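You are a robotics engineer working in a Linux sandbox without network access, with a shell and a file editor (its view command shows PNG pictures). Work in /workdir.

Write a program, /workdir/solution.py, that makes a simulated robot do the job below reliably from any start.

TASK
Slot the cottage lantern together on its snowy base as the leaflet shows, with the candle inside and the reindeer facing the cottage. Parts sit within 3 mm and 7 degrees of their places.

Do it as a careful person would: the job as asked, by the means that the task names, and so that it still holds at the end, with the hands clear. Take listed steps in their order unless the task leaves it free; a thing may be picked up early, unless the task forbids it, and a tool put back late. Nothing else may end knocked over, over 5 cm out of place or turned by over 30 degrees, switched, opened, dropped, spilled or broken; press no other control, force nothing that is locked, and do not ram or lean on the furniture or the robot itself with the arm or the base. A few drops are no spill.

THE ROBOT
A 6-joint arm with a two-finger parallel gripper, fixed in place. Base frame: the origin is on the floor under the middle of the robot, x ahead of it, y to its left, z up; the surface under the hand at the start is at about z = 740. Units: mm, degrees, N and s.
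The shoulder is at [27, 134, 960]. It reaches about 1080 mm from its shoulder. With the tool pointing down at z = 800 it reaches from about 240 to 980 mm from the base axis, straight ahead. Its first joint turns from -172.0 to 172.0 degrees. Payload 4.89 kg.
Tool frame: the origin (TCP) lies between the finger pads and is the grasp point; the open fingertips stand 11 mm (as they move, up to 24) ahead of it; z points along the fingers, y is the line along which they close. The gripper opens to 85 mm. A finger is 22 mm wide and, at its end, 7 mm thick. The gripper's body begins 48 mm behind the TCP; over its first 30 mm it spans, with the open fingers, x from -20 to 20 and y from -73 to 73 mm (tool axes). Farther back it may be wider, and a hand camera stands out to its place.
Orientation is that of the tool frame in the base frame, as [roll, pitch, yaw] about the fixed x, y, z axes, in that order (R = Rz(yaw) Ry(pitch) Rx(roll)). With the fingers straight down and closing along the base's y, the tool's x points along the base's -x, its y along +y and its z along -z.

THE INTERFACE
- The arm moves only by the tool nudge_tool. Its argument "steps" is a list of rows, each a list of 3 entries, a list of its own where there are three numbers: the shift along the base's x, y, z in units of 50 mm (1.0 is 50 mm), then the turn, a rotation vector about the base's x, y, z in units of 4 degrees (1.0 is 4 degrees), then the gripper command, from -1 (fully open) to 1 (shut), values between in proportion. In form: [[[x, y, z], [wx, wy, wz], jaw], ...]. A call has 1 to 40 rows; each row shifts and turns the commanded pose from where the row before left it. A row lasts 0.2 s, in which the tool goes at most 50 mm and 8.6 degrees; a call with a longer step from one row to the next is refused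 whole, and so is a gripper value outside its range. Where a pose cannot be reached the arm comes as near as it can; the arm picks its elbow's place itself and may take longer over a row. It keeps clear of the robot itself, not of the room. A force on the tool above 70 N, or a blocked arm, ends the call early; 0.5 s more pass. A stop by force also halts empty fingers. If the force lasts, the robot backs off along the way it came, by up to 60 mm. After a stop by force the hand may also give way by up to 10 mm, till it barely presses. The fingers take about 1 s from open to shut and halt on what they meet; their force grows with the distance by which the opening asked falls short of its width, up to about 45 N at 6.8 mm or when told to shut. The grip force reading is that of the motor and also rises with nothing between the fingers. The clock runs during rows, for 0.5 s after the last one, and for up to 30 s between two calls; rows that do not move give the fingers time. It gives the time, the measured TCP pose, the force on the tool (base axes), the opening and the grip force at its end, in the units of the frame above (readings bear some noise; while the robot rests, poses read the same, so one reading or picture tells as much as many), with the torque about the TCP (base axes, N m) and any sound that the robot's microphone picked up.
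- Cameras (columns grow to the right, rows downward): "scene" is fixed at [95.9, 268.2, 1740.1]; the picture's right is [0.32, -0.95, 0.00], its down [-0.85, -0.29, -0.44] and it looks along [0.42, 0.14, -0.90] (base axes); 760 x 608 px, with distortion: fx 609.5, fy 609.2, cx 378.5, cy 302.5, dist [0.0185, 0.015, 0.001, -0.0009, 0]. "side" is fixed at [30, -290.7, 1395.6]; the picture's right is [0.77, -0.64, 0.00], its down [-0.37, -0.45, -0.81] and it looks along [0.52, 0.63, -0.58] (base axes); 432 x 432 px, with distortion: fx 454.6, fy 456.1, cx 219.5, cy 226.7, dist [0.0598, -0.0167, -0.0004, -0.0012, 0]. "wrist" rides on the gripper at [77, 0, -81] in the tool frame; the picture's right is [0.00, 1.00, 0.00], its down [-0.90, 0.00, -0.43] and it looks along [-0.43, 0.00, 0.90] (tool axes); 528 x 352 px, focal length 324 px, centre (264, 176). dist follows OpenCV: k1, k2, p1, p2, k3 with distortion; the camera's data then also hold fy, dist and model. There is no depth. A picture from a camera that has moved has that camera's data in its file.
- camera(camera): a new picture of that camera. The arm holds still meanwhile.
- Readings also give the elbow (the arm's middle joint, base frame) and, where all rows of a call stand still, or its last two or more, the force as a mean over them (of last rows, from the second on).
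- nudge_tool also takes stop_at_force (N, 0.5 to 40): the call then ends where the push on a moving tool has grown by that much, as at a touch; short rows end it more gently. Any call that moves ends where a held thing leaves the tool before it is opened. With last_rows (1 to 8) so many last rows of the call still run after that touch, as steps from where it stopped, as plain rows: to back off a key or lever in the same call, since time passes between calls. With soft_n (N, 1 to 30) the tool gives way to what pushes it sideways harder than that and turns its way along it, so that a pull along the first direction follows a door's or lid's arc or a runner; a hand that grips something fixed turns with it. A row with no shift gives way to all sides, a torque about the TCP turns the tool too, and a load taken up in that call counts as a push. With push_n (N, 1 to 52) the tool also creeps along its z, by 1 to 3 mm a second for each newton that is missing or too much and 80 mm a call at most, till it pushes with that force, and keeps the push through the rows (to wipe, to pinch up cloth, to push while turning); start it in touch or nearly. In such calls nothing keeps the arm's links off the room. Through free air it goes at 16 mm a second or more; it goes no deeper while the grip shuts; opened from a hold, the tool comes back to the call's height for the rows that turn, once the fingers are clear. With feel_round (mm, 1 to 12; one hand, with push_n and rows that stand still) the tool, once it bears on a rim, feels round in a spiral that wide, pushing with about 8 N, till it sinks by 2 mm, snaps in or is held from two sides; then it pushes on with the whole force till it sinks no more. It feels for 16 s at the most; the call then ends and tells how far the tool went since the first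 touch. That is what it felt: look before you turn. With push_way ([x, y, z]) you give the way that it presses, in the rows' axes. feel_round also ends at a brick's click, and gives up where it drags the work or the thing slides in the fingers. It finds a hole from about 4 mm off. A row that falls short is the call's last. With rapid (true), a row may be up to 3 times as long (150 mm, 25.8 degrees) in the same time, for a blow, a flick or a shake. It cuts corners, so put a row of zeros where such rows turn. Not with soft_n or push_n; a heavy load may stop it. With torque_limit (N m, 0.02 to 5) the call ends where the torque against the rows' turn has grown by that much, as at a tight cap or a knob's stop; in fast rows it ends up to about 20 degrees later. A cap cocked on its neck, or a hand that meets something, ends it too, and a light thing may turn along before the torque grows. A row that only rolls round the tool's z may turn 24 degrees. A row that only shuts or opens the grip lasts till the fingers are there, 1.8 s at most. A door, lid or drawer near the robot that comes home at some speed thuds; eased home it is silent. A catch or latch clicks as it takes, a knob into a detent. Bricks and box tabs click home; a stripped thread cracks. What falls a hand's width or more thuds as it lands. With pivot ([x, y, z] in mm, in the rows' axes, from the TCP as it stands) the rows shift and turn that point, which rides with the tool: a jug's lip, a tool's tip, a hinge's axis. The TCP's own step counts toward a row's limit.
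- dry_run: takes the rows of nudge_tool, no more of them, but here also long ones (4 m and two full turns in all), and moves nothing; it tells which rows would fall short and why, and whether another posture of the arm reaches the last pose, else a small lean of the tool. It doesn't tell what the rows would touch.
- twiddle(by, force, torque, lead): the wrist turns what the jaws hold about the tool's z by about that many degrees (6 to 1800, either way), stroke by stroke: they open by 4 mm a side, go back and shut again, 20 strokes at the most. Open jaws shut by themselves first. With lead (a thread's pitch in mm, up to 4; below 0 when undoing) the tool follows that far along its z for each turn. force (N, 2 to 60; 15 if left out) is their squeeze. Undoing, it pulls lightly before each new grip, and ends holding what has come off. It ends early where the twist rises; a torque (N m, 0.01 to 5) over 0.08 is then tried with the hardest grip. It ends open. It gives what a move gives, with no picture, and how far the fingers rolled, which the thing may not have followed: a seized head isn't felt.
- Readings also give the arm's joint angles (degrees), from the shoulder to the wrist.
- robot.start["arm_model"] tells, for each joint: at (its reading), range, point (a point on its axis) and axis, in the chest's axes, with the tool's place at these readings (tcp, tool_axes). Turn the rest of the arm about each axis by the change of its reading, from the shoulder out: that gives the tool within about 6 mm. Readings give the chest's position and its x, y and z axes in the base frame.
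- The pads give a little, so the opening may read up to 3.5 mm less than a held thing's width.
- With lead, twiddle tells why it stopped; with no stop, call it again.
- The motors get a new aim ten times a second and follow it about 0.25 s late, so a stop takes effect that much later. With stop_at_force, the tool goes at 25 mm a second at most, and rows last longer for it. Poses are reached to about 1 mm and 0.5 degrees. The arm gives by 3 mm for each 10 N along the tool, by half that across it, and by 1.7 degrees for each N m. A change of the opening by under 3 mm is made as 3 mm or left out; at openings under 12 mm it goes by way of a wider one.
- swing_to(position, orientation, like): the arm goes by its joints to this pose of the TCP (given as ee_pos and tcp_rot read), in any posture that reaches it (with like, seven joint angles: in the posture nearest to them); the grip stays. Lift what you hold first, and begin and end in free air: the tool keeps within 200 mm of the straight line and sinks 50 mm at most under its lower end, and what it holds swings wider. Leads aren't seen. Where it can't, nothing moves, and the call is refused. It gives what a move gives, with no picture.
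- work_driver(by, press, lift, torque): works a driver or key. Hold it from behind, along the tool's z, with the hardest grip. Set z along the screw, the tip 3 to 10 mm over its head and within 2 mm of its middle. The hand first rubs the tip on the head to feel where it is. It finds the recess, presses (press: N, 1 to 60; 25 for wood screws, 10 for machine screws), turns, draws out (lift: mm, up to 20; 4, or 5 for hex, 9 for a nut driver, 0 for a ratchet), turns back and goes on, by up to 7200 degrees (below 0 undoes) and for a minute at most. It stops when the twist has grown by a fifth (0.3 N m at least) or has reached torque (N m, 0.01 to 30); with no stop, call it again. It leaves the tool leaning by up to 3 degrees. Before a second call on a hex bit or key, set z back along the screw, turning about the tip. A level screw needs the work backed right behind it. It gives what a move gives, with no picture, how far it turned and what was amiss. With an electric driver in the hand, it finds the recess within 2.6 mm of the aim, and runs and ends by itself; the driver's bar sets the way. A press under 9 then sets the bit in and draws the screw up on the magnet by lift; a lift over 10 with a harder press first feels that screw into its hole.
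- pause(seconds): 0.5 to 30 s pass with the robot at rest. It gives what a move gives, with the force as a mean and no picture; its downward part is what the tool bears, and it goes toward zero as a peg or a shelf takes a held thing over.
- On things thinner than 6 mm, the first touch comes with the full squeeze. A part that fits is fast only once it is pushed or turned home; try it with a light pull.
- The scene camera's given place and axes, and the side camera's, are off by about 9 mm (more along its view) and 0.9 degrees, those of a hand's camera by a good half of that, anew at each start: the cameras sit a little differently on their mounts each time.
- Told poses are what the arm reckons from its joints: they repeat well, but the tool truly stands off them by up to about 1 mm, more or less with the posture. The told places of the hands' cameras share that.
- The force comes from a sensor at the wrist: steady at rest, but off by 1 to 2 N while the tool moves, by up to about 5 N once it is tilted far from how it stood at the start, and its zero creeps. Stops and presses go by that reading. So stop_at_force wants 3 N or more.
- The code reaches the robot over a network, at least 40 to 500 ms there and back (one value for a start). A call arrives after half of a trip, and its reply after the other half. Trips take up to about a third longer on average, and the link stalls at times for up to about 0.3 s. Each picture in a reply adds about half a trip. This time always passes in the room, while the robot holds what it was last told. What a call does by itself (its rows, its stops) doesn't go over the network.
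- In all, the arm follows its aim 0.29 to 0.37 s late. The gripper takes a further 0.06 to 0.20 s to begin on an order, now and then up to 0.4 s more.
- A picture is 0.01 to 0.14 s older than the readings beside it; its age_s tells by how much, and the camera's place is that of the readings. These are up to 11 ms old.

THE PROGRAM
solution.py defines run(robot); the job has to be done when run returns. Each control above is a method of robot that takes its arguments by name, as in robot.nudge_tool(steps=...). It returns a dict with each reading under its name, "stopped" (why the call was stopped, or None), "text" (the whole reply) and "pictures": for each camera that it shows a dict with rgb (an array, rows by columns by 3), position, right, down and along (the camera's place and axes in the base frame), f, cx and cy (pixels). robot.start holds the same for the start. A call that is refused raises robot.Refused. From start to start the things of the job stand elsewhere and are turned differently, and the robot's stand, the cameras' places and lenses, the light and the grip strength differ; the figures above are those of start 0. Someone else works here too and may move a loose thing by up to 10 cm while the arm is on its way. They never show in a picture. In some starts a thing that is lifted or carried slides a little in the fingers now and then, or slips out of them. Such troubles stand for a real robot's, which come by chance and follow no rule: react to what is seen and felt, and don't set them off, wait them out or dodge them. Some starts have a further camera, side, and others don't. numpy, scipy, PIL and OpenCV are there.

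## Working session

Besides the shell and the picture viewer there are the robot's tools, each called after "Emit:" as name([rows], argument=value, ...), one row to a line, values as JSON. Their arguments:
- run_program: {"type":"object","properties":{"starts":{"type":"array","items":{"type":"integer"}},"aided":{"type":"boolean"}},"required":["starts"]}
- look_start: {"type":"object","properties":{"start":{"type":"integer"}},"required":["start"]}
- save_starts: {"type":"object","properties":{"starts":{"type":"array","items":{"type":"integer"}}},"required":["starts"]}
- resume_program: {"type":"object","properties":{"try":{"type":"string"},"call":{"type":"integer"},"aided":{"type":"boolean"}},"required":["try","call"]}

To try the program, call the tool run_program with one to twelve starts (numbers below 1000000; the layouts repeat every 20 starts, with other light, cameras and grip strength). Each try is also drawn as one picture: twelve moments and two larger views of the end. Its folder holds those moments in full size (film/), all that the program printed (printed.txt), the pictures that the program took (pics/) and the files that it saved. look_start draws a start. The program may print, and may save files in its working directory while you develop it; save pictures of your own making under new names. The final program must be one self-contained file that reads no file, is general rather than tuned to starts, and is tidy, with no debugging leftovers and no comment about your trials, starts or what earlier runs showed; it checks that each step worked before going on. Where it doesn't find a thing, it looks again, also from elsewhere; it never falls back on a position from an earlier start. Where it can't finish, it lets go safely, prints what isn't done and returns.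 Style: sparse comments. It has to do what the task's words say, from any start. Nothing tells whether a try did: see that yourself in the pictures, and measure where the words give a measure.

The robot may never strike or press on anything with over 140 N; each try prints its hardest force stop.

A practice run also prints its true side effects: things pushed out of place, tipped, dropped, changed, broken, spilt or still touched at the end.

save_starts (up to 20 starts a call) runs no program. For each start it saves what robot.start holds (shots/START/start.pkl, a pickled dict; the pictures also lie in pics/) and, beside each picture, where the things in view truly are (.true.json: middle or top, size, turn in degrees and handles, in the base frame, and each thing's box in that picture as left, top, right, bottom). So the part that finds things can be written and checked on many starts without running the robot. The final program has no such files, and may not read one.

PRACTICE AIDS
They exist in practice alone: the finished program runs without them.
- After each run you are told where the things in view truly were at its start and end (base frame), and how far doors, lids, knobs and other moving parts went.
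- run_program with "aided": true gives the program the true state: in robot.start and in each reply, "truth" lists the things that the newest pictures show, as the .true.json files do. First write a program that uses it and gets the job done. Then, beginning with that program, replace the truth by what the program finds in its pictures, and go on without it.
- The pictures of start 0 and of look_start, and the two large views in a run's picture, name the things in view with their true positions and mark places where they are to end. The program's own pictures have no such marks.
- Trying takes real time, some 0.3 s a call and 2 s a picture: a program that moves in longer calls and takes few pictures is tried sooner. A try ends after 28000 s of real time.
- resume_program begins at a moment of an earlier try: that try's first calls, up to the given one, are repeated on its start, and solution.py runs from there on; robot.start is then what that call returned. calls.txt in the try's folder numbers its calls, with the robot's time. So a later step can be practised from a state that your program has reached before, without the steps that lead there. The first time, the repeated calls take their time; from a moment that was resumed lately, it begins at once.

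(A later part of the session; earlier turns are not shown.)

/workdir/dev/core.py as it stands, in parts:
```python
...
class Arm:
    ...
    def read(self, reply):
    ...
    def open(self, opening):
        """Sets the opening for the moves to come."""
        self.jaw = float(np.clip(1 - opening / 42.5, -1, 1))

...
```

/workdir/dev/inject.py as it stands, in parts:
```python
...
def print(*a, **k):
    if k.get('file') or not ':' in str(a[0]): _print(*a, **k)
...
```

```bash
cd /workdir/dev; cat vision.py finding.py
```

```text
# ---------------------------------------------------------------- seeing

def edge_field(rgb, blur):
    """Edge direction as a doubled angle, scaled by a soft measure of the contrast."""
    img = cv2.GaussianBlur(rgb, (0, 0), 0.7)
    gx, gy = (cv2.Sobel(img, cv2.CV_32F, dx, 1 - dx, scale=1 / 8) for dx in (1, 0))
    z = np.dstack([(gx * gx - gy * gy).mean(2), (2 * gx * gy).mean(2)])
    size = np.linalg.norm(z, axis=2, keepdims=True) + 1e-6
    return cv2.GaussianBlur(z / size * np.minimum(1, np.sqrt(np.sqrt(size) / 25)) * size / (size + 3), (0, 0), blur)


def sample(img, uv):
    uv = uv.astype(np.float32)
    return cv2.remap(img, uv[..., 0], uv[..., 1], cv2.INTER_LINEAR, borderMode=cv2.BORDER_CONSTANT)


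def place_of(picture):
    u, _, v = np.linalg.svd(np.array([picture["right"], picture["down"], picture["along"]], float).T)
    return pose(picture["position"], u @ v)


class View:
    """A wrist picture. Its true place is the told one, corrected by the mount."""

    def __init__(self, picture, lens, opening, mount):
        self.told, self.mount = place_of(picture), mount
        self.tool = self.told @ inv(lens)
        self.rgb = np.ascontiguousarray(picture["rgb"][..., :3], np.float32)
        self.light = (self.rgb / 255) ** 2.2
        self.size = np.array(self.rgb.shape[1::-1])
        self.f, self.centre = picture["f"], np.array([picture["cx"], picture["cy"]]) - 0.5
        self.hand = hand_shape(int(np.clip(round(opening), 0, 85)))
        self.fields = {}

    @property
    def cam(self):
        return self.told @ self.mount

    def project(self, P):
        Q = apply(inv(self.cam), P)
        return Q[..., :2] / np.maximum(Q[..., 2:], 1) * self.f + self.centre

    def field(self, blur):
        if blur not in self.fields:
            self.fields[blur] = edge_field(self.rgb, blur)
        return self.fields[blur]

    def mask(self, outlines, margin=0):
        """The pixels inside the hulls of these sets of points, grown or shrunk by a margin."""
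        mask = np.zeros(self.size[::-1], np.uint8)
        for P in outlines:
            ahead = P[apply(inv(self.cam), P)[:, 2] > 5]
            if len(ahead) > 2:
                cv2.fillConvexPoly(mask, cv2.convexHull(np.round(self.project(ahead)).astype(np.int32)), 1)
        grow = cv2.dilate if margin > 0 else cv2.erode
        return grow(mask, np.ones((2 * abs(margin) + 1,) * 2, np.uint8)) > 0

    def covered(self, things, margin=4):
        """The pixels taken up by these things and by the hand."""
        return self.mask([apply(T, s.corners()) for shape, T in things for s in shape.bulk]
                         + [apply(self.tool, s.corners()) for s in self.hand.solids], margin)

    def sees(self, P, others):
        uv = self.project(P)
        ok = ((uv > 3) & (uv < self.size - 4)).all(1)
        ok[ok] = unhidden(self.cam[:3, 3], P[ok], list(others) + [(self.hand, self.tool)])
        return ok

    def edges(self, shape, T, others):
        """The shape's edge points that show, with their normals in the picture."""
        e = shape.shown(apply(inv(T), self.cam[:3, 3]))
        e = e[self.sees(apply(T, e[:, :3]), others)]
        e = e[np.unique(np.round(self.project(apply(T, e[:, :3])) / 1.5) @ [1, 1000], return_index=True)[1]]
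        along = self.project(apply(T, e[:, :3] + 0.2 * e[:, 3:6])) - self.project(apply(T, e[:, :3]))
        return e[:, :3], unit(along[:, ::-1] * [1, -1])

    def nearest_edge(self, uv, normals, reach):
        """For each point, the place of the likeliest edge along its normal, and whether there is one."""
        s = np.arange(-reach - 2, reach + 2.1, 0.5)
        line = uv[:, None] + s[None, :, None] * normals[:, None]
        side = (normals[:, ::-1] * [1, -1])[:, None]
        profile = sum(sample(self.light, np.clip(line + k * side, 0, self.size - 1)) for k in (-1, 0, 1)) / 3
        slope = ndimage.gaussian_filter1d(profile, 1.0, axis=1, order=1) * 2
        g = np.sqrt((slope ** 2).mean(2))
        a, b, c = g[:, :-2], g[:, 1:-1], g[:, 2:]
        s, contrast = s[1:-1], 116 * b / (profile[:, 1:-1].mean(2) + 0.002) ** 0.545
        worth = np.sqrt(contrast) * np.exp(-0.5 * (s / reach) ** 2) * ((b > a) & (b >= c) & (contrast > 3) & (np.abs(s) <= reach))
        i, rows = worth.argmax(1), np.arange(len(uv))
        a, b, c = a[rows, i], b[rows, i], c[rows, i]
        offset = s[i] + 0.25 * np.clip((a - c) / np.minimum(a - 2 * b + c, -1e-9), -1, 1)
        return uv + offset[:, None] * normals, worth[rows, i] > 0

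    def slopes(self, T, P, normals):
        """Pixels along the normals for each mm and degree that the shape, or the camera, moves."""
        M = inv(self.cam) @ T
        Q = apply(M, P)
        g = self.f / Q[:, 2:] * np.c_[normals, -(normals * Q[:, :2]).sum(1) / Q[:, 2]]
        h = g @ M[:3, :3]
        return np.c_[h, np.radians(np.cross(P, h))], -np.c_[g, np.radians(np.cross(Q, g))]


class Match:
    def __init__(self, T, share=0.0, count=0):
        self.T, self.share, self.count = T, share, count
        self.worth = (share - 0.5) * np.sqrt(count)


def fit(shape, T, views, sigma, others=(), reaches=(3, 2, 1.5, 1.5), prior=None):
    """Draws a pose onto the edges in the pictures. sigma: how far (mm, degrees) it may leave the prior."""
    prior, stiff = T if prior is None else prior, 1 / np.array(sigma, float) ** 2
    for reach in reaches:
        pairs = []
        for view in views:
            P, n = view.edges(shape, T, others)
            if len(P):
                pairs.append((view, P, n) + view.nearest_edge(view.project(apply(T, P)), n, reach))
        if not pairs:
            return Match(T)
        for _ in range(3):
            H, b, near = np.diag(stiff), -stiff * offset_of(inv(prior) @ T), []
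            for view, P, n, q, found in pairs:
                r = ((q - view.project(apply(T, P))) * n).sum(1)
                J, w = view.slopes(T, P, n)[0], found / (1 + (3 * r / reach) ** 2)
                H, b = H + J.T @ (J * w[:, None]), b + J.T @ (w * r)
                near.append(found & (np.abs(r) < 0.6 * reach))
            T = T @ twist(np.linalg.solve(H, b))
    near = np.concatenate(near)
    return Match(T, near.mean(), len(near))


def hunt(shape, T, view, spans, others=(), keep=3):
    """The best poses on a grid round T; spans (mm, degrees) are in the shape's own axes."""
    P, n = view.edges(shape, T, others)
    if len(P) < 8:
        return [T]
    pick = np.unique(np.linspace(0, len(P) - 1, 250).astype(int))
    P, n = P[pick], n[pick]
    pixels = np.sqrt((view.slopes(T, P, n)[0] ** 2).mean(0)) * np.array(spans, float)
    blur = 1.0
    while np.prod(2 * np.ceil(pixels / blur / 1.2) + 1) > 12000:
        blur *= 1.5
    axes = [np.linspace(-s, s, 2 * int(k) + 1) for s, k in zip(spans, np.ceil(pixels / blur / 1.2))]
    shifts, turns = (np.stack(np.meshgrid(*a, indexing="ij"), -1).reshape(-1, 3) for a in (axes[:3], axes[3:]))
    wanted = np.c_[n[:, 0] ** 2 - n[:, 1] ** 2, 2 * n[:, 0] * n[:, 1]]
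    scores = np.array([(sample(view.field(blur), view.project(apply(T, P @ rot(w).T + shifts[:, None]))) * wanted).sum(2).mean(1)
                       for w in turns]).reshape([len(a) for a in axes[3:] + axes[:3]])
    peaks = np.flatnonzero(scores == ndimage.maximum_filter(scores, 3, mode="nearest"))
    peaks = peaks[np.argsort(-scores.ravel()[peaks])[:keep]]
    return [T @ pose(shifts[i % len(shifts)], rot(turns[i // len(shifts)])) for i in peaks]


def locate(shape, T, views, spans, sigma, others=()):
    """A search on a grid in the last picture and along the first one's line of sight, then a fit in all of them."""
    ray = unit(apply(T, shape.middle) - views[0].cam[:3, 3])
    starts = hunt(shape, T, views[-1], spans, others) + [shifted(T, d * ray) for d in range(-10, 11, 2) if views[1:] or not d]
    return max((fit(shape, S, views, sigma, others, prior=T) for S in starts), key=lambda m: m.share)


def calibrate(matches, views, mount):
    """Finds how the camera sits on its mount, from pictures of the base. Gives the base's pose."""
    own = [inv(v.cam) @ fit(BASE, m.T, [v], [50] * 6).T for v, m in zip(views, matches)]
    corners = np.c_[box(0, 0, 150, 100), np.zeros(4)]
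    level = pose(matches[0].T[:3, 3], rot(EZ * yaw_of(matches[0].T)))

    def base_at(x):
        return level @ pose(x[6:9], rot(EZ * x[9]))

    def misfit(x):
        base = apply(base_at(x), corners)
        seen = [apply(v.told @ twist(x[:6]) @ o, corners) - base for v, o in zip(views, own)]
        return np.r_[np.ravel(seen) / 0.2, x[:6] / [5, 5, 5, 0.5, 0.5, 0.5]]

    x = optimize.least_squares(misfit, np.zeros(10), loss="soft_l1").x
    mount[:] = twist(x[:6])
    return base_at(x)


# ---------------------------------------------------------------- finding

CELL = 3.0
GRID = np.dstack(np.meshgrid(np.arange(150, 1200, CELL), np.arange(-600, 1050, CELL), indexing="ij"))


def laid_flat(view, image, z):
    """A picture as a map of the plane at this height."""
    return sample(np.float32(image), view.project(np.dstack([GRID, np.full(GRID.shape[:2], z)])))


def mean_map(views, images, masks, z):
    """The mean of the pictures where their masks hold; 0 where none does."""
    weights = [laid_flat(v, m, z) > 0.99 for v, m in zip(views, masks)]
    return np.float32(sum(laid_flat(v, i, z) * w for v, i, w in zip(views, images, weights)) / np.maximum(sum(weights), 1))


def peaks(scores, size, keep):
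    found = np.flatnonzero(scores == cv2.dilate(scores, np.ones((size, size))))
    return [(scores.flat[i], GRID.reshape(-1, 2)[i]) for i in found[np.argsort(-scores.flat[found])[:keep]]]


def tones(view):
    """Two measures of hue, and the brightness, all as logarithms."""
    r, g, b = np.log(cv2.GaussianBlur(view.rgb, (0, 0), 1.0) + 12).transpose(2, 0, 1)
    return np.dstack([r - b, 2 * g - r - b, g])


class Table:
    """The table's height, its hue (the commonest one in a survey) and the outline of what has that hue."""

    def __init__(self, views, z):
        self.z = z
        hues = np.vstack([tones(v)[~v.covered([])][::7, :2] for v in views])
        counts, *bins = np.histogram2d(*hues.T, 100, [(-1, 1)] * 2)
        i, j = np.unravel_index(ndimage.gaussian_filter(counts, 1.5).argmax(), counts.shape)
        self.hue = np.array([bins[0][i], bins[1][j]]) + 0.01
        labels = ndimage.label(ndimage.binary_opening(self.filled(views, z) < -0.3, np.ones((13, 13))))[0]
        sizes = np.bincount(labels.ravel())
        sizes[0] = 0
        self.outline = cv2.convexHull(np.float32(GRID[sizes[labels] > 0.2 * sizes.max()]))[:, 0]
        cells = np.int32((self.outline - GRID[0, 0]) / CELL)[:, ::-1].copy()
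        self.inside = CELL * ndimage.distance_transform_edt(cv2.fillConvexPoly(np.zeros(labels.shape), cells, 1))

    def filled(self, views, z):
        """A map that is -1 on the bare table, 1 on other things and 0 where nothing was seen."""
        images = [np.clip((np.abs(tones(v)[..., :2] - self.hue).max(2) - 0.12) / 0.04, -1, 1) for v in views]
        return mean_map(views, images, [~v.covered([]) for v in views], z)

    def scan(self, shape, height, views, yaws, keep):
        """Level poses of a thing whose outline, at this height, stands out best from the table."""
        z = self.z + height
        filled = self.filled(views, z) * (self.inside > 0)
        footprint = np.array(box(0, 15, 420, 30) if shape is LEAFLET else shape.solids[0].loops[0])
        half, found = int(np.linalg.norm(footprint, axis=1).max() / CELL) + 8, []
        for yaw in yaws:
            cells = (footprint @ rot(EZ * yaw)[:2, :2].T / CELL + half)[:, ::-1]
            inside = cv2.fillPoly(np.zeros((2 * half + 1,) * 2, np.float32), [np.int32(np.round(cells * 16))], 1, shift=4)
            scores = cv2.filter2D(filled, -1, inside - 0.9 * cv2.GaussianBlur(inside, (0, 0), 3), borderType=cv2.BORDER_CONSTANT)
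            found += [(score, pose((*p, z), rot(EZ * yaw))) for score, p in peaks(scores, 9, 4)]
        best = []
        for _, T in sorted(found, key=lambda f: -f[0]):
            if len(best) < keep and not any(np.linalg.norm((T - S)[:3, 3]) < 15 and abs(wrap(yaw_of(T) - yaw_of(S))) < 9 for S in best):
                best.append(T)
        return best

    def strange(self, view, surfaces, things):
        """The pixels that differ from the surface they should show, and those that could be judged."""
        tone = tones(view)
        odd, judged = np.zeros((2, *tone.shape[:2]), bool)
        for slabs in [[]] + surfaces:
            outlines = [apply(s.T, s.shape.solids[0].corners() * (1, 1, 0)) for s in slabs]
            area = view.mask(outlines or [divided(np.insert(self.outline, 2, self.z, 1), 10)], -4)
            area &= ~view.covered([(t.shape, t.T) for t in things if t not in slabs])
            if area.sum() > 400:
                d = tone - np.median(tone[area], axis=0)
                odd |= area & ((np.abs(d[..., :2]) > 0.17).any(2) | (d[..., 2] < -0.7))
                judged |= area
        return ndimage.binary_opening(odd, np.ones((3, 3))), judged

    def spots(self, views, surfaces, things):
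        """Places where something unknown lies, the plainest first."""
        share = mean_map(views, *zip(*(self.strange(v, surfaces, things) for v in views)), self.z + 18)
        share = cv2.GaussianBlur(share * np.float32(np.clip(self.inside / 40 - 0.5, 0, 1)), (0, 0), 22 / CELL)
        return [np.r_[p, self.z + 8] for s, p in peaks(share, 21, 12) if s > 0.015]


def directions(step):
    n = int(41253 / step ** 2)
    z = 1 - (2 * np.arange(n) + 1) / n
    return np.array([heading(137.508 * k) for k in range(n)]) * np.sqrt(1 - z ** 2)[:, None] + z[:, None] * EZ


def unexplained(view, things):
    """The pixels that show neither the hand nor an edge of these things."""
    free = np.float32(~view.covered([], 2))
    for shape, T in things:
        P, n = view.edges(shape, T, things)
        half = 0.6 * shape.solids[0].spacing * view.f / np.linalg.norm(apply(T, P) - view.cam[:3, 3], axis=1, keepdims=True)
        uv, along = view.project(apply(T, P)), half * n[:, ::-1] * [1, -1]
        cv2.polylines(free, list(np.int32(np.round(np.stack([uv - along, uv + along], 1)))), False, 0, 3)
    return free


def tumbled(shape, spot, view, others, keep):
    """Likely poses of a part that rests near the spot in any attitude, from the edges in one picture."""
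    eye, mid = view.cam[:3, 3], spot + 18 * EZ
    way, distance = unit(mid - eye), np.linalg.norm(mid - eye)
    axes = rot(swing_of(way, view.cam[:3, 2])) @ view.cam[:3, :3]
    cell, reach = 2.0, 20
    half = int(1.5 * shape.radius / cell) + reach + 2
    plane = mid + cell * (np.dstack(np.mgrid[-half:half + 1, -half:half + 1])[..., ::-1] @ axes[:, :2].T)
    uv = view.project(plane)
    free = cv2.erode(sample(unexplained(view, others), uv), np.ones((2, 2)))[..., None]
    field = edge_field(sample(cv2.GaussianBlur(view.rgb, (0, 0), 1.0), uv), 0.3) * free
    field = (cv2.GaussianBlur(field, (0, 0), 1.0) - cv2.GaussianBlur(field, (0, 0), 4)) * free
    maps = np.array([field @ np.float32(heading(30 * k)[:2]) for k in range(12)])
    windows = np.lib.stride_tricks.sliding_window_view(maps, (2 * reach + 1,) * 2, (1, 2))
    spins = np.array([rot(EZ * a) for a in range(0, 360, 5)])
    hull, found = np.vstack([s.corners() for s in shape.bulk]) - shape.middle, []
    for d in directions(9):
        R = rot(swing_of(EZ, d))
        e = shape.shown(shape.middle - distance * d)
        e = e[np.unique(np.round(e[:, :3] @ R.T / 3) @ [1, 1000, 0], return_index=True)[1]]
        weight = np.sqrt(len(e))
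        e = e[np.linspace(0, len(e) - 1, 90).astype(int)]
        Q, along = (e[:, :3] - shape.middle) @ R.T, e[:, 3:6] @ R.T
        for k, S in enumerate(spins):
            turn = axes @ S @ R
            depth = (spot[2] - (hull @ turn[2]).min() - eye[2]) / way[2]
            at = (Q @ S.T)[:, :2] * (distance / cell / np.maximum(depth + Q[:, 2:], distance / 1.5))
            col, row = np.round(at).astype(int).T + half - reach
            kind = np.round(np.arctan2(along[:, 1], along[:, 0]) * 12 / np.pi + k / 3 + 6).astype(int) % 12
            scores = windows[kind, row, col].sum(0)
            i, j = np.unravel_index(scores.argmax(), scores.shape)
            found.append((weight * scores[i, j], turn, depth, plane[half - reach + i, half - reach + j] - eye))
    best = []
    for _, turn, depth, ray in sorted(found, key=lambda f: -f[0])[:20 * keep]:
        turn = rot(swing_of(unit(ray), way)) @ turn
        T = pose(eye + depth * unit(ray) - turn @ shape.middle, turn)
        if all(np.abs(shape.distance(S, apply(T, shape.points[::7]))).max() > 6 for S in best):
            best.append(T)
            if len(best) == keep:
                break
    return best


def find_at(shape, spot, views, others, gap):
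    """The best match of a part near the spot. gap tells how far a pose floats or is sunk into things."""
    def ranked(matches):
        return sorted(matches, key=lambda m: -m.worth)

    sigma, rough = np.array([20] * 5 + [0.1 if shape is CANDLE else 20]), []
    for view in views:
        singles = (fit(shape, T, [view], sigma / 4, others, (4, 2.5, 1.5)) for T in tumbled(shape, spot, view, others, 40))
        for single in ranked(singles)[:6]:
            ray = unit(apply(single.T, shape.middle) - view.cam[:3, 3])
            rough += ranked(fit(shape, shifted(single.T, d * ray), views, sigma, others, (7, 3)) for d in (-20, -10, 0, 10, 20))[:1]
    fine = (fit(shape, m.T, views, sigma, others, (4, 3, 2, 1.5, 1.5)) for m in ranked(rough)[:8])
    return next((m for m in ranked(fine) if abs(gap(m.T)) < 5), Match(None))
```

```bash
cd /workdir/dev; cat parts.py scene.py
```

```text
# ---------------------------------------------------------------- the kit

HALF_TURN = pose(R=rot(EZ * 180))


class Thing:
    def __init__(self, name, shape):
        self.name, self.shape, self.T = name, shape, None

    @property
    def centre(self):
        return apply(self.T, self.shape.middle)


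def lift_of(tool):
    """The steepest way up that runs between the pads."""
    return unit(EZ - tool[2, 1] * tool[:3, 1])


class Grip:
    """G: the tool's pose in the part's frame. A pinch holds a plate's edges with the pads' corners."""

    def __init__(self, G, width, cost=0.0, pinch=False):
        self.G, self.width, self.cost, self.pinch = G, width, cost, pinch
        self.opening = min(width + (7 if pinch else 12), 85)

    def way(self, tool):
        """The way along which the open hand comes and goes."""
        return -tool[:3, 2] if self.pinch else lift_of(tool)


def grips(width, spots, leans=(0, 15, -15, 30, -30, 45, -45), turn=0, flipped=0, cost=0):
    """Grips that close along the part's y (turn 90: its x), with a spot (x, z) 12 mm behind the fingertips."""
    found = []
    for rank, (x, z) in enumerate(spots):
        for lean in leans:
            R = rot(EY * lean) @ DOWN
            G = pose(R=rot(EZ * turn)) @ pose((x, 0, z) - (linkage(width)[1] - 12) * R[:, 2], R)
            found += [Grip(G, width, cost + rank / 2), Grip(G @ HALF_TURN, width, cost + rank / 2 + flipped)]
    return found


def face_grips(shape, frame=np.eye(4)):
    """Grips on a plate's faces from all round, where the pads find enough to hold."""
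    shape, pad, found = shape.moved(inv(frame)), [(x, 0, z) for x in (-8, 0, 8) for z in (0, 7, 14, 21)], []
    for lean in range(0, 360, 15):
        out = rot(EY * lean) @ EZ
        for aside in (0, 18, -18, 34, -34):
            line = shape.middle + aside * np.cross(EY, out)
            near = shape.points[np.abs((shape.points - line) @ np.cross(EY, out)) < 11]
            for inset in (32, 20, 8) if len(near) else ():
                spot = line + out * (((near - line) @ out).max() - inset)
                found += grips(4, [spot[::2]], [lean], cost=(32 - inset) / 6 + abs(aside) / 6)
    return [Grip(frame @ g.G, 4, g.cost) for g in found if (shape.distance(inv(g.G), pad) < 0).sum() > 3]


def pinches(spans, up=EZ, frame=np.eye(4)):
    """Grips across a lying plate, at each (width, x, z); most lean toward its side that is to be up."""
    found = []
    for rank, (width, x, z) in enumerate(spans):
        for face, slant, depth in itertools.product((EY, -EY), (60, 40, 30, 0, -25, -50), (1.2, 5)):
            c, s = heading(slant)[:2]
            across, along = c * up - s * face, -c * face - s * up
            corner = np.array([x, 0, z]) - depth * face + (slant and (depth + 1) / np.tan(np.radians(2 * slant))) * up
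            G = frame @ pose(corner - 11 * np.sign(slant) * across - linkage(width)[1] * along,
                             np.array([across, np.cross(along, across), along]).T)
            found += [Grip(G @ S, width, 2 * rank + abs(slant) / 8 + 5 - depth, True) for S in (np.eye(4), HALF_TURN)]
    return found


def both_ways(spans):
    """Pinches from a plate's top to its foot, leaning to either end."""
    return [g for side in (1, -1) for g in pinches([(width, side * x, z) for width, x, z in spans], side * EX)]


def sheet_grips():
    """Grips on a roof's sheet. On its back it lies aslant, so the pinches from that side are skewed."""
    found = face_grips(DORMER_ROOF, pose(-2 * EZ, rot(EX * 90)))
    for side, (skew, width) in itertools.product((90, -90), ((0, 80), (22, 75.7), (-22, 75.7))):
        frame = pose(-2 * EZ, rot(EY * skew)) @ pose(40 * abs(heading(skew)[1]) * EZ, rot(EX * side))
        found += [g for g in pinches([(width, 0, 6), (width, 0, 30)], EZ, frame) if not skew or g.G[2, 2] > 0]
    return found


class Part(Thing):
    """place: where it belongs on the base. depth: the length of its way in. snag: the lowest height at which it
    can be caught on that way. holds: the grips that it is put in with. spares: further ones to pick it up with.
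    turns: those about z that leave it alike. rack: its board and its place there."""

    def __init__(self, name, shape, place, depth, snag, holds, spares=(), turns=(0, 180), rack=None):
        super().__init__(name, shape)
        self.place, self.depth, self.snag, self.rack = place, depth, snag, rack
        self.holds, self.spares = holds, holds + list(spares) + (face_grips(shape) if rack else [])
        self.turns = [pose(R=rot(EZ * a)) for a in turns]
        self.is_roof = shape in (DORMER_ROOF, CHIMNEY_ROOF)
        self.placed = False

    def alike(self):
        """The poses that look like its own; for a lying candle, those with a level y."""
        if self.shape is not CANDLE or tilt_of(self.T) < 45:
            return [self.T @ S for S in self.turns]
        z = self.T[:3, 2]
        return [pose(self.T[:3, 3], np.array([np.cross(y, z), y, z]).T) for y in unit(np.cross([EZ, -EZ], z))]

    def is_near(self, T, S):
        return np.linalg.norm(apply(T - S, self.shape.middle)) < 35 and np.linalg.norm(rotvec(T @ inv(S))) < 50

    def attitudes(self):
        """The ways in which it can be left, the handiest first, and whether it needs a slot for that."""
        upright, on_end, on_side = [np.eye(3)], [rot(EY * 90), rot(EY * -90)], [rot(EX * 90), rot(EX * -90)]
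        if self.is_roof:
            aslant, on_back = [rot(28 * heading(a)) for a in range(0, 360, 90)], [rot(EY * 207)]
            return [(upright, False), (aslant, False), (on_side, True), (on_back, False)]
        if self.rack:
            return [(upright, True), (on_end, True), (on_side, False), (upright + on_end, False)]
        return [(upright, False), (on_end, False)]

    def slack(self):
        """How far (mm, degrees) a fit may move it."""
        if tilt_of(self.T) < 4 and not self.is_roof:
            return (5, 5, 0.5, 1, 0.5, 0.1 if self.shape is CANDLE else 5)
        return (5, 5, 5, 6, 6, 0.1 if self.shape is CANDLE else 6)


def on_base(x, y, yaw=0):
    return pose((x, y, 0), rot(EZ * yaw))


def on_gables(yaw):
    R = rot(EZ * yaw) @ rot(EY * PITCH)
    return pose(HOUSE + RIDGE * EZ + R @ (41, 0, 4), R)


def kit(walls, garden):
    """The parts in the leaflet's order."""
    slot = {name: on_base(x, y) for name, (x, y, _) in SLOTS.items()}
    left, right = (on_base(HOUSE[0] + x, HOUSE[1], 90) for x in (-38, 38))
    candle = grips(36, [(0, 28), (2, 31), (3, 34)], (0, 15, 30, 45, 50, 55, 60))
    gable = TAB, 8.5, grips(4, [(0, 48), (0, 58), (0, 68)]), pinches([(56.4, 0, 78), (68.4, 0, 64), (40, 0, -7)])
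    wall = 59, 25, grips(4, [(0, 35), (0, 42)]), both_ways([(58.6, x, 29.3) for x in (8, 22, -8, -24)])
    boughs = pinches([(46, 0, 30), (34, 0, 55), (56, 0, 3)])
    deer = pinches([(31, 0.9, 21), (40, 0, 2)]) + both_ways([(46.2, 0, 12.1)])
    fence = (TAB, 8.5, grips(47, [(0, 18), (0, 21)], (15, -15, 30, -30), 90),
             pinches([(47, 0, 20), (47, 0, 8)]) + both_ways([(40.3, 0, 9.2)]))
    sheet = sheet_grips()
    dormer = grips(24, [(1, 14), (1, 16), (1, 18)], (-20, -10, -30, 0, -40), flipped=30)
    chimney = grips(18, [(-12, 18), (-15, 22)], (-20, -10, -30, 0, -40), flipped=30)
    return [
        Part("candle", CANDLE, pose(HOUSE - 12 * EZ), 12, 8.5, candle, grips(36, [(0, 17)], (75, 90, 105)), range(0, 360, 30)),
        Part("door gable", DOOR_GABLE, slot["door"], *gable, rack=(walls, (65, 82, 0))),
        Part("window gable", WINDOW_GABLE, slot["window"], *gable, rack=(walls, (-65, 82, 0))),
        Part("left wall", WALL, left, *wall, rack=(walls, (65, 30, -12))),
        Part("right wall", WALL, right, *wall, rack=(walls, (-65, 30, -12))),
        Part("dormer roof", DORMER_ROOF, on_gables(180), 7, 4.5, dormer, sheet, turns=(0,)),
        Part("chimney roof", CHIMNEY_ROOF, on_gables(0), 7, 4.5, chimney, sheet, turns=(0,)),
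        Part("tabbed fir half", TABBED_FIR, slot["fir"], TAB, 8.5, grips(4, [(0, 30), (0, 46)]), boughs,
             rack=(garden, (-88, 70, 0))),
        Part("pointed fir half", POINTED_FIR, slot["fir"] @ on_base(0, 0, 90), 76, 30,
             grips(4, [(18, 30), (20, 40), (18, 54)], (0, 15, 30, 45)), boughs, rack=(garden, (0, 70, -12))),
        Part("reindeer", REINDEER, slot["deer"], TAB, 8.5, grips(4, [(-6, 22), (-3, 32)]), deer,
             (0,), (garden, (87.5, 70, 0))),
        Part("left fence", FENCE, slot["left"], *fence, rack=(garden, (-50, 0, 0))),
        Part("right fence", FENCE, slot["right"], *fence, rack=(garden, (50, 0, 0)))]


# ---------------------------------------------------------------- the table top

WORST = 70.0


def lean_cost(tool):
    return (tilt_of(tool) / 20) ** 2 if tool[2, 2] < -0.3 else np.inf


class Scene:
    """What stands where, and which poses of the hand are free."""

    def __init__(self, kin):
        self.kin, self.table, self.top, self.missed = kin, 740.0, None, []
        self.base, self.leaflet = Thing("base", BASE), Thing("leaflet", LEAFLET)
        self.boards = [Thing("wall board", WALL_BOARD), Thing("garden board", GARDEN_BOARD)]
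        self.parts = kit(*self.boards)
        self.things = [self.base, self.leaflet] + self.boards + self.parts

    def known(self, *skip):
        return [t for t in self.things if t not in skip and t.T is not None]

    def around(self, p, skip=None, reach=260):
        """The shapes and poses of the things near a point."""
        return [(t.shape, t.T) for t in self.known(skip) if np.linalg.norm(t.centre - p) < reach]

    def tallest(self, skip):
        tops = [apply(t.T, t.shape.points)[:, 2].max() for t in self.known(skip, self.leaflet)]
        return max(tops + [self.table + 105])

    def shift(self, host, T):
        for part in self.parts:
            if part.placed and host is self.base:
                part.T = T @ inv(host.T) @ part.T
        host.T = T

    def at_home(self, part, T):
        place = self.base.T @ part.place
        return np.linalg.norm((T - place)[:3, 3]) < 2.5 and part.shape.distance(place, apply(T, part.shape.points)).max() < 6

    def room(self, shape, T, *skip):
        """The gap between a shape and everything else, up to 30 mm."""
        P = apply(T, shape.points)
        gap = min(30.0, P[:, 2].min() - self.table)
        for thing in self.known(*skip):
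            near = P[np.linalg.norm(P - thing.centre, axis=1) < thing.shape.radius + 30]
            if len(near):
                own = thing.shape.distance(thing.T, near).min()
                if own < 25:
                    own = min(own, shape.distance(T, apply(thing.T, thing.shape.points)).min())
                gap = min(gap, own - (8 if thing is self.leaflet else 0))
        return gap

    def ease(self, tool):
        """How well the arm takes a pose, roughly in degrees; below 0 it can't."""
        q = self.kin.solve(tool)
        if q is None or any((np.abs(offset_of(inv(T) @ tool)) < (45, 45, 80, 10, 10, 20)).all() for T in self.missed):
            return -99.0
        joints = self.kin.forward(q)[1]
        ease = min(self.kin.margin(q), np.linalg.norm(joints[3:, :2], axis=1).min() / 14 - 12)
        if self.leaflet.T is not None:
            links = divided(joints[2:], 5)[:11]
            gaps = [t.shape.distance(t.T, links).min() - 15 * (t is self.leaflet) for t in self.known()]
            ease = min(ease, min(gaps + [links[:, 2].min() - self.table]) / 2 - 31)
            low, high = self.top.outline.min(0) + 60, self.top.outline.max(0) - 60
            if (joints[4:, :2] > high).any() or (joints[4:, 1] < low[1]).any():
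                ease = min(ease, 2)  # there may be walls beyond the table
        return ease

    def gap(self, part, T):
        """How far a part at this pose would float, or be sunk into something."""
        P = apply(T, part.shape.points)
        shared = max((t.shape.distance(t.T, P) < 1).mean() for t in self.known(part, self.base, *self.boards))
        return -30.0 if shared > 0.4 else self.room(part.shape, T, part, self.leaflet)

    def shows(self, part, eye):
        """How much of a part's edges can be told apart from this place."""
        P = apply(part.T, part.shape.shown(apply(inv(part.T), eye))[:, :3])
        rays = unit(P[unhidden(eye, P, self.around(part.centre, part))] - eye)
        return len(np.unique(np.round(rays * 80), axis=0))

    def strain(self, T, grip, part):
        """How awkward it is for the arm and the hand to come down on a part at this pose, or to leave it."""
        tool, gap = T @ grip.G, np.inf
        for i, (back, up) in enumerate(((0, 0), (0, 0), (12, 0), (30, 0), (55, 0), (55, 30), (55, 60))):
            hand = hand_shape(grip.opening if i else grip.width)
            gap = min(gap, self.room(hand, shifted(tool, back * grip.way(tool) + up * EZ), part))
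            if gap < (-0.5 if grip.pinch else 0.5):
                return np.inf
        ease = min(self.ease(shifted(tool, h * EZ)) for h in (0, 70))
        return np.inf if ease < 0 else 0.6 * max(0, 4.5 - gap) ** 2 + 0.3 * max(0, 12 - ease)

    def easiest(self, poses, grip, part, bound=WORST):
        best = None
        for T in poses:
            cost = lean_cost(T @ grip.G)
            if cost < bound:
                cost += self.strain(T, grip, part)
                if cost < bound:
                    best, bound = T, cost - 0.1
        return best, bound + 0.1

    def plan(self, part, choice, places):
        """The best way, with one of the grips, from the part's pose to one of the places: (pose, grip, place)."""
        starts, best, bound = part.alike(), None, WORST
        least = [[min(lean_cost(T @ g.G) for T in poses) for poses in (starts, places)] for g in choice]
        for grip, (a, b) in sorted(zip(choice, least), key=lambda o: o[0].cost + sum(o[1])):
            if grip.cost + a + b < bound and part.shape.distance(inv(grip.G), hand_shape(grip.width + 2).points).min() > 0.3:
                start, a = self.easiest(starts, grip, part, bound - grip.cost - b)
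                if start is not None:
                    place, b = self.easiest(places, grip, part, bound - grip.cost - a)
                    if place is not None:
                        best, bound = (start, grip, place), grip.cost + a + b - 0.2
        return best

    def last_move(self, part):
        places = [self.base.T @ part.place @ S for S in part.turns]
        return self.plan(part, part.holds, places) or part.depth == TAB and self.plan(part, part.spares, places)

    def detour(self, part, rests):
        """A plan to a rest from which the part gets to its place, at once or by way of handier rests; slotted or not."""
        now = part.T
        for rank, (poses, slotted) in enumerate(rests):
            tried = now
            for _ in range(5):
                poses = [T for T in poses if not any(part.is_near(T @ S, tried) for S in part.turns)]
                plan = poses and self.plan(part, part.spares, poses)
                if not plan:
                    break
                part.T = tried = plan[2]
                onward = self.last_move(part) or self.detour(part, rests[:rank])
                part.T = now
                if onward:
                    return plan, slotted

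    def way_out(self, part, grip):
        """The first shift of a gripped part: upward, or aside where something overhangs it."""
        tool = part.T @ grip.G

        def merit(d):
            route = ([d / 2] if d[2] < 10 else []) + [d + h * EZ for h in range(0, 110, 15)]
            return min(min(3, self.room(part.shape, shifted(part.T, s), part), self.room(hand_shape(grip.width), shifted(tool, s), part))
                       for s in route) - 0.02 * np.linalg.norm(d)

        up = 16 * lift_of(tool)
        return up if merit(up) > 1 else max([up] + [8 * EZ + d * heading(a) for d in (15, 40) for a in range(0, 360, 45)], key=merit)

    def stroke(self, part, length):
        """A push with the shut fingers toward where a grip has room: the hand's first pose and the direction."""
        hand, P = hand_shape(0), apply(part.T, part.shape.points)
        handy = sorted(part.spares, key=lambda g: g.cost + lean_cost(part.T @ g.G))[:40:3]

        def merit(way):
            free, best = 0, -np.inf
            for far in length * np.array([0.25, 0.6, 1, 1.5, 2, 2.5, 3]):
                T = shifted(part.T, far * way)
                free = min(free, self.room(part.shape, shifted(T, 4 * EZ), part))
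                if far % length == 0:
                    gripping = max(self.room(hand_shape(g.opening), T @ g.G, part) for g in handy)
                    best = max(best, 4 * free + min(gripping, 2) + 0.2 * self.room(part.shape, shifted(T, 30 * EZ), part)
                               - 0.01 * far - 0.04 * max(120, abs(np.hypot(*T[:2, 3]) - 620)))
            return best

        leans = [np.zeros(3)] + [k * heading(a) for k in (20, 40) for a in range(0, 360, 60)]
        for way in sorted(map(heading, range(0, 360, 20)), key=merit, reverse=True)[:9]:
            axes = np.array([way, np.cross(EZ, way), EZ])
            Q = (P - part.centre) @ axes.T
            for aside, lean, yaw in itertools.product((0, 14, -14, 28, -28), leans, range(0, 360, 90)):
                band = Q[np.abs(Q[:, 1] - aside) < 7]
                if len(band):
                    R = rot(lean) @ rot(EZ * (bearing(way) + yaw)) @ DOWN
                    H = hand.points @ (axes @ R).T
                    tip = H[H[:, 2] < H[:, 2].min() + 10]
                    rear = band[band[:, 0] < band[:, 0].min() + 3]
                    at = np.array([rear[:, 0].min() - 6 - tip[:, 0].max(), aside - tip[:, 1].mean(), rear[:, 2].max() - 3.3 - tip[:, 2].min()])
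                    tool = pose(part.centre + at @ axes, R)
                    route = [k * way for k in (0, length + 6, length / 2)] + [h * EZ + k * way for h in (30, 60) for k in (0, length)]
                    if (all(self.room(hand, shifted(tool, d), part) > 0.3 for d in route)
                            and min(hand.distance(shifted(tool, h * EZ), P).min() for h in (0, 20, 40)) > 2 and self.ease(tool) > 0):
                        return tool, way
        raise Trouble("neither a grip nor a push reaches it")

    def free_spots(self, part):
        """Roomy places on the fronts of the boards, or on the table between the things."""
        things = self.known(part)
        hull = cv2.convexHull(np.float32(np.vstack([apply(t.T, t.shape.points) for t in things])[:, :2]))
        spots = [apply(board.T, (x, -60, 0)) for board in self.boards for x in (-70, 0, 70)]
        spots += [np.r_[p, self.table] for p in GRID[::12, ::12].reshape(-1, 2) if cv2.pointPolygonTest(hull, tuple(p), False) > 0]

        def merit(p):
            near = [t for t in things if t not in self.boards or p[2] < self.table + 5]
            room = min(t.shape.distance(t.T, [p + 8 * EZ, p + 40 * EZ]).min() for t in near)
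            return min(room, 100) - 0.1 * abs(np.hypot(*p[:2]) - 620) - 0.04 * np.linalg.norm(p - part.centre)

        best = []
        for p in sorted(spots, key=merit, reverse=True):
            if len(best) < 5 and all(np.linalg.norm(p - q) > 60 for q in best):
                best.append(p)
        return best

    def rests(self, part):
        """For each way in which the part can wait: its poses in the free slots, or just over the free spots."""
        spots = self.free_spots(part)
        for attitudes, slotted in part.attitudes():
            poses = []
            for R in attitudes:
                P = part.shape.points @ R.T
                foot = P[P[:, 2] < P[:, 2].min() + TAB - 0.5] if slotted else P
                low, high = foot.min(0), foot.max(0)
                if slotted:
                    sites = [board.T @ pose((x, y, -TAB)) @ S for board in self.boards for x, y, n in board.shape.slots
                             for S in (np.eye(4), HALF_TURN) if n > (high - low)[0] + 0.3]
                else:
                    sites = [pose(p + EZ, rot(EZ * yaw)) for p in spots for yaw in range(0, 360, 30)]
                poses += [T @ pose(-np.r_[(low + high)[:2] / 2, low[2]], R) for T in sites]
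            lift, gap = (TAB + 6, 5) if slotted else (8, 8)
            yield [T for T in poses if self.room(part.shape, shifted(T, lift * EZ), part) > gap], slotted
```

```bash
cd /workdir/dev; cat dbg.py inject.py show.py lg.sh
```

```text
import pickle, time, sys
np.set_printoptions(precision=1, suppress=True, linewidth=200)
LOG = []
CAM0 = pose([77,0,-81.3],np.array([[0,1,0],[-0.9022,0,-0.4314],[-0.4314,0,0.9022]]).T)
OUT = open('log.txt', 'w') if __name__ != '__main__' else None
def say(*a, **k): print(*a, flush=True, file=OUT, **k)
def record(job, reply, view):
    pic = dict(reply['pictures']['wrist']); f = sys._getframe(2); names = []
    while f and len(names) < 6: names.append(f.f_code.co_name); f = f.f_back
    tag = [n for n in names if not n.startswith(('watch', '<'))][0]
    LOG.append(dict(tag=tag, pic=pic, T=view.tool.copy(), lens=job.lens.copy(), armT=job.arm.T.copy(), width=job.arm.width, truth=reply.get('truth'), mount=job.mount.copy(), table=job.scene.table,
                    things={t.name: None if t.T is None else t.T.copy() for t in job.scene.things}, placed=[p.name for p in job.scene.parts if p.placed], held=job.held if job.load else None,
                    load=job.load.name if job.load else None, G=job.grip.G if job.load else None, clock=job.arm.reply['clock']))
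    say('#%d %.0fs' % (len(LOG) - 1, reply.get('clock') or job.arm.reply['clock']), end=' ')
def err(part):
    n = part.name; key = n.split()[-1] if 'roof' not in n and 'gable' not in n and 'fir' not in n else n
    tr = sorted([t for t in LOG[-1]['truth'] or [] if key in t['name']], key=lambda t: np.linalg.norm(t['centre'] - part.centre))
    return ('err', part.centre - tr[0]['centre'], tr[0]['tilt']) if tr else ''
def finish(job):
    pickle.dump(LOG, open('log.pkl', 'wb'))
    print('placed', sum(p.placed for p in job.scene.parts), 'clock', round(job.arm.reply['clock']))

import random
PATIENCE = 5
_put, _install = Builder.put, Builder.install
DONE = set()
def put(self, part, host, place):
    rnd = random.Random(str(self.robot.start['ee_pos']) + part.name + SEED)
    if part.name not in DONE and rnd.random() < CHANCE.get(part.name.split()[-1], 0.75):
        DONE.add(part.name)
        high = pose((-15, 0, 70)) if part.is_roof else pose((0, 0, part.depth + 35))
        a, b = self.raised(self.arm.aim), self.raised(self.aim_at(self.scene.base.T @ place @ high))
        path = self.arm.path(a, [b], 15, 4); k = int(rnd.uniform(0.1, 1) * (len(path) - 1))
        self.arm.move(a); self.arm.move(path[k]); least, self.arm.least = self.arm.least, None
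        self.arm.open(self.grip.width + 15); self.arm.move(path[min(k + 3, len(path) - 1)], step=15)
        say('INJECT', part.name, k, len(path)); self.arm.least = least; self.arm.grip(0)
    return _put(self, part, host, place)
def install(self, part):
    lost = {p.name for p in self.scene.parts[:self.scene.parts.index(part)] if not p.placed}
    if ('wall' in part.name or part.is_roof) and lost & {'door gable', 'window gable'} or 'pointed' in part.name and 'tabbed fir half' in lost: return
    try: _install(self, part)
    except Trouble as e:
        print('FAILED', part.name); say('FAILED', part.name)
        if self.load: raise
Builder.put, Builder.install = put, install
_disturbed = Builder.disturbed
Builder.disturbed = lambda self: _disturbed(self) if all(p.placed for p in self.scene.parts) else []
_print = print
def print(*a, **k):
    if k.get('file') or not ':' in str(a[0]): _print(*a, **k)
SEED = 'c'
CHANCE = {'candle': 0.8}
exec(open('/workdir/dev/env.py').read())
SH={t.name:t.shape for t in Scene(None).things}
def load(run): return pickle.load(open(sorted(glob.glob(f'runs/{run}*'))[0]+'/log.pkl','rb'))
def vw(l): return View(l['pic'],l.get('lens',CAM0),l['width'],l['mount'])
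def items(l,names=None):
    d=dict(l['things'])
    if l['load']: d[l['load']]=l['T']@l['held']
    return [(SH[n],T) for n,T in d.items() if T is not None and (names is None or n in names)]
def raw(l,scale=1,gamma=0.7): return cv2.resize((255*(l['pic']['rgb'][::-1,::-1,:3]/255)**gamma).astype(np.uint8),None,fx=scale,fy=scale,interpolation=cv2.INTER_CUBIC)
if __name__=='__main__' and len(sys.argv)>2 and sys.argv[0].endswith('show.py'):
    L=load(sys.argv[1]); idx=eval(sys.argv[2]); mode=sys.argv[3] if len(sys.argv)>3 else 'raw'
    cols=2 if len(idx)<=6 else 3; sc=1.5 if cols==2 else 1
    grid([raw(L[i],sc) if mode=='raw' else cv2.resize(draw(vw(L[i]),items(L[i])),None,fx=sc/2,fy=sc/2,interpolation=cv2.INTER_AREA) for i in idx],cols,labels=[f"{i} {L[i]['tag']}" for i in idx])
def builder(l,s=0):
    class R: start=pickle.load(open(f'shots/{s}/start.pkl','rb'))
    j=Builder(R); j.scene.table=l['table']; j.mount[:]=l['mount']
    for t in j.scene.things: t.T=l['things'][t.name]
    for p in j.scene.parts: p.placed=p.name in l['placed']
    j.scene.top=type('t',(),dict(outline=np.array([[290,-420],[1080,860]])))
    j.P={p.name:p for p in j.scene.parts}
    return j
# lg.sh RUN 'part regex'
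awk -v p="$2" '/^[a-z]+( [a-z]+)*$/{on=($0 ~ p)} on' runs/$1*/log.txt | grep -v '  rack\|base guess\|  close\|  base \| board [0-9]\|  alone\|  load' | sed -E 's/(#[0-9]+) [0-9]+s/\1/g; s/array//g; s/  +/ /g' | cut -c1-${3:-170}
```

```bash
cd /workdir; cat > /tmp/bj.py <<'E'
import re,glob,sys,numpy as np
for pat in sys.argv[1:]:
  for d in sorted(glob.glob(f'runs/{pat}*')):
    try: t=open(d+'/log.txt').read()
    except: continue
    rows=[]
    for m in re.finditer(r'  base (\d\.\d+) (\d+) \[([^\]]*)\]',t):
        v=np.array(m.group(3).split(),float); rows.append((float(m.group(1)),int(m.group(2)),np.hypot(*v[:2]),v[5]))
    r=np.array(rows)
    if len(r): print(d,len(r),'max d %.1f'%r[:,2].max(),'p95 %.1f'%np.percentile(r[:,2],95),'minshare %.2f'%r[:,0].min(),'mincount',r[:,1].min(),[tuple(np.round(x,2).tolist()) for x in r if x[2]>1.3 or abs(x[3])>0.8 or x[0]<0.62])
E
python3 /tmp/bj.py 019 020; grep -h final runs/019_start56/log.txt
```

```text
runs/019_start40 55 max d 3.6 p95 3.3 minshare 0.54 mincount 25.0 [(0.84, 187.0, 2.9, -0.0), (0.96, 182.0, 3.21, 0.1), (0.6, 30.0, 0.2, -0.0), (0.86, 187.0, 2.9, -0.1), (0.95, 184.0, 2.8, -0.1), (0.83, 193.0, 2.91, 0.1), (0.91, 184.0, 3.51, 0.1), (0.84, 191.0, 3.6, 0.0), (0.95, 182.0, 3.2, 0.1), (0.85, 189.0, 3.2, -0.1), (0.95, 184.0, 3.0, -0.0), (0.54, 35.0, 1.44, -0.7), (0.85, 192.0, 3.41, 0.1), (0.96, 180.0, 3.04, 0.1), (0.63, 38.0, 1.24, 0.9), (0.91, 174.0, 1.26, -1.0), (0.87, 181.0, 1.7, 0.1), (0.95, 191.0, 1.51, -0.0)]
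runs/019_start41 36 max d 1.6 p95 1.3 minshare 0.84 mincount 43.0 [(0.96, 93.0, 1.55, -0.0)]
runs/019_start47 37 max d 1.1 p95 0.7 minshare 0.64 mincount 28.0 []
runs/019_start53 43 max d 1.0 p95 0.7 minshare 0.65 mincount 46.0 []
runs/019_start55 71 max d 1.0 p95 0.9 minshare 0.70 mincount 25.0 []
runs/019_start56 43 max d 4.1 p95 2.8 minshare 0.69 mincount 53.0 [(0.75, 87.0, 4.1, 0.3), (0.95, 176.0, 3.44, -0.4), (0.78, 180.0, 2.0, 0.0), (0.89, 143.0, 2.53, 0.0), (0.91, 152.0, 2.42, -0.0), (0.9, 135.0, 2.8, -0.0)]
runs/019_start58 36 max d 2.0 p95 1.7 minshare 0.72 mincount 39.0 [(1.0, 97.0, 2.01, 0.0), (0.99, 317.0, 1.3, -0.1), (0.92, 144.0, 1.42, -0.0), (0.99, 262.0, 1.36, 0.1), (0.72, 142.0, 1.62, -0.0), (0.89, 132.0, 1.9, -0.0)]
runs/019_start59 38 max d 1.1 p95 0.7 minshare 0.73 mincount 17.0 []
runs/020_start47 47 max d 0.9 p95 0.7 minshare 0.66 mincount 89.0 []
runs/020_start53 47 max d 0.7 p95 0.4 minshare 0.69 mincount 131.0 []
runs/020_start55 47 max d 0.9 p95 0.7 minshare 0.72 mincount 105.0 []
runs/020_start59 47 max d 0.8 p95 0.5 minshare 0.70 mincount 103.0 []
  final candle 1.0 4 [ 0.2  0.6 -0. ]
  final door gable 0.47 315 [ 0.8 -0.5  0.5]
  final window gable 0.62 505 [ 2.7 -0.5  0.6]
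  final left wall 0.49 186 [-0.8  0.3  0.1]
  final right wall 0.55 204 [ 0.5 -2.4  0.3]
  final dormer roof 0.9 841 [-1.5 -0.1 -1.1]
  final chimney roof 0.84 869 [2.  0.  1.6]
  final tabbed fir half 0.52 388 [ 1.8  1.4 -0.1]
  final pointed fir half 0.57 537 [ 0.6 -1.7  0.8]
  final reindeer 0.77 526 [ 2.3 -0.   0.2]
  final left fence 0.68 271 [ 1.  -0.2  0. ]
  final right fence 0.83 280 [2.6 0.  0.1]
```

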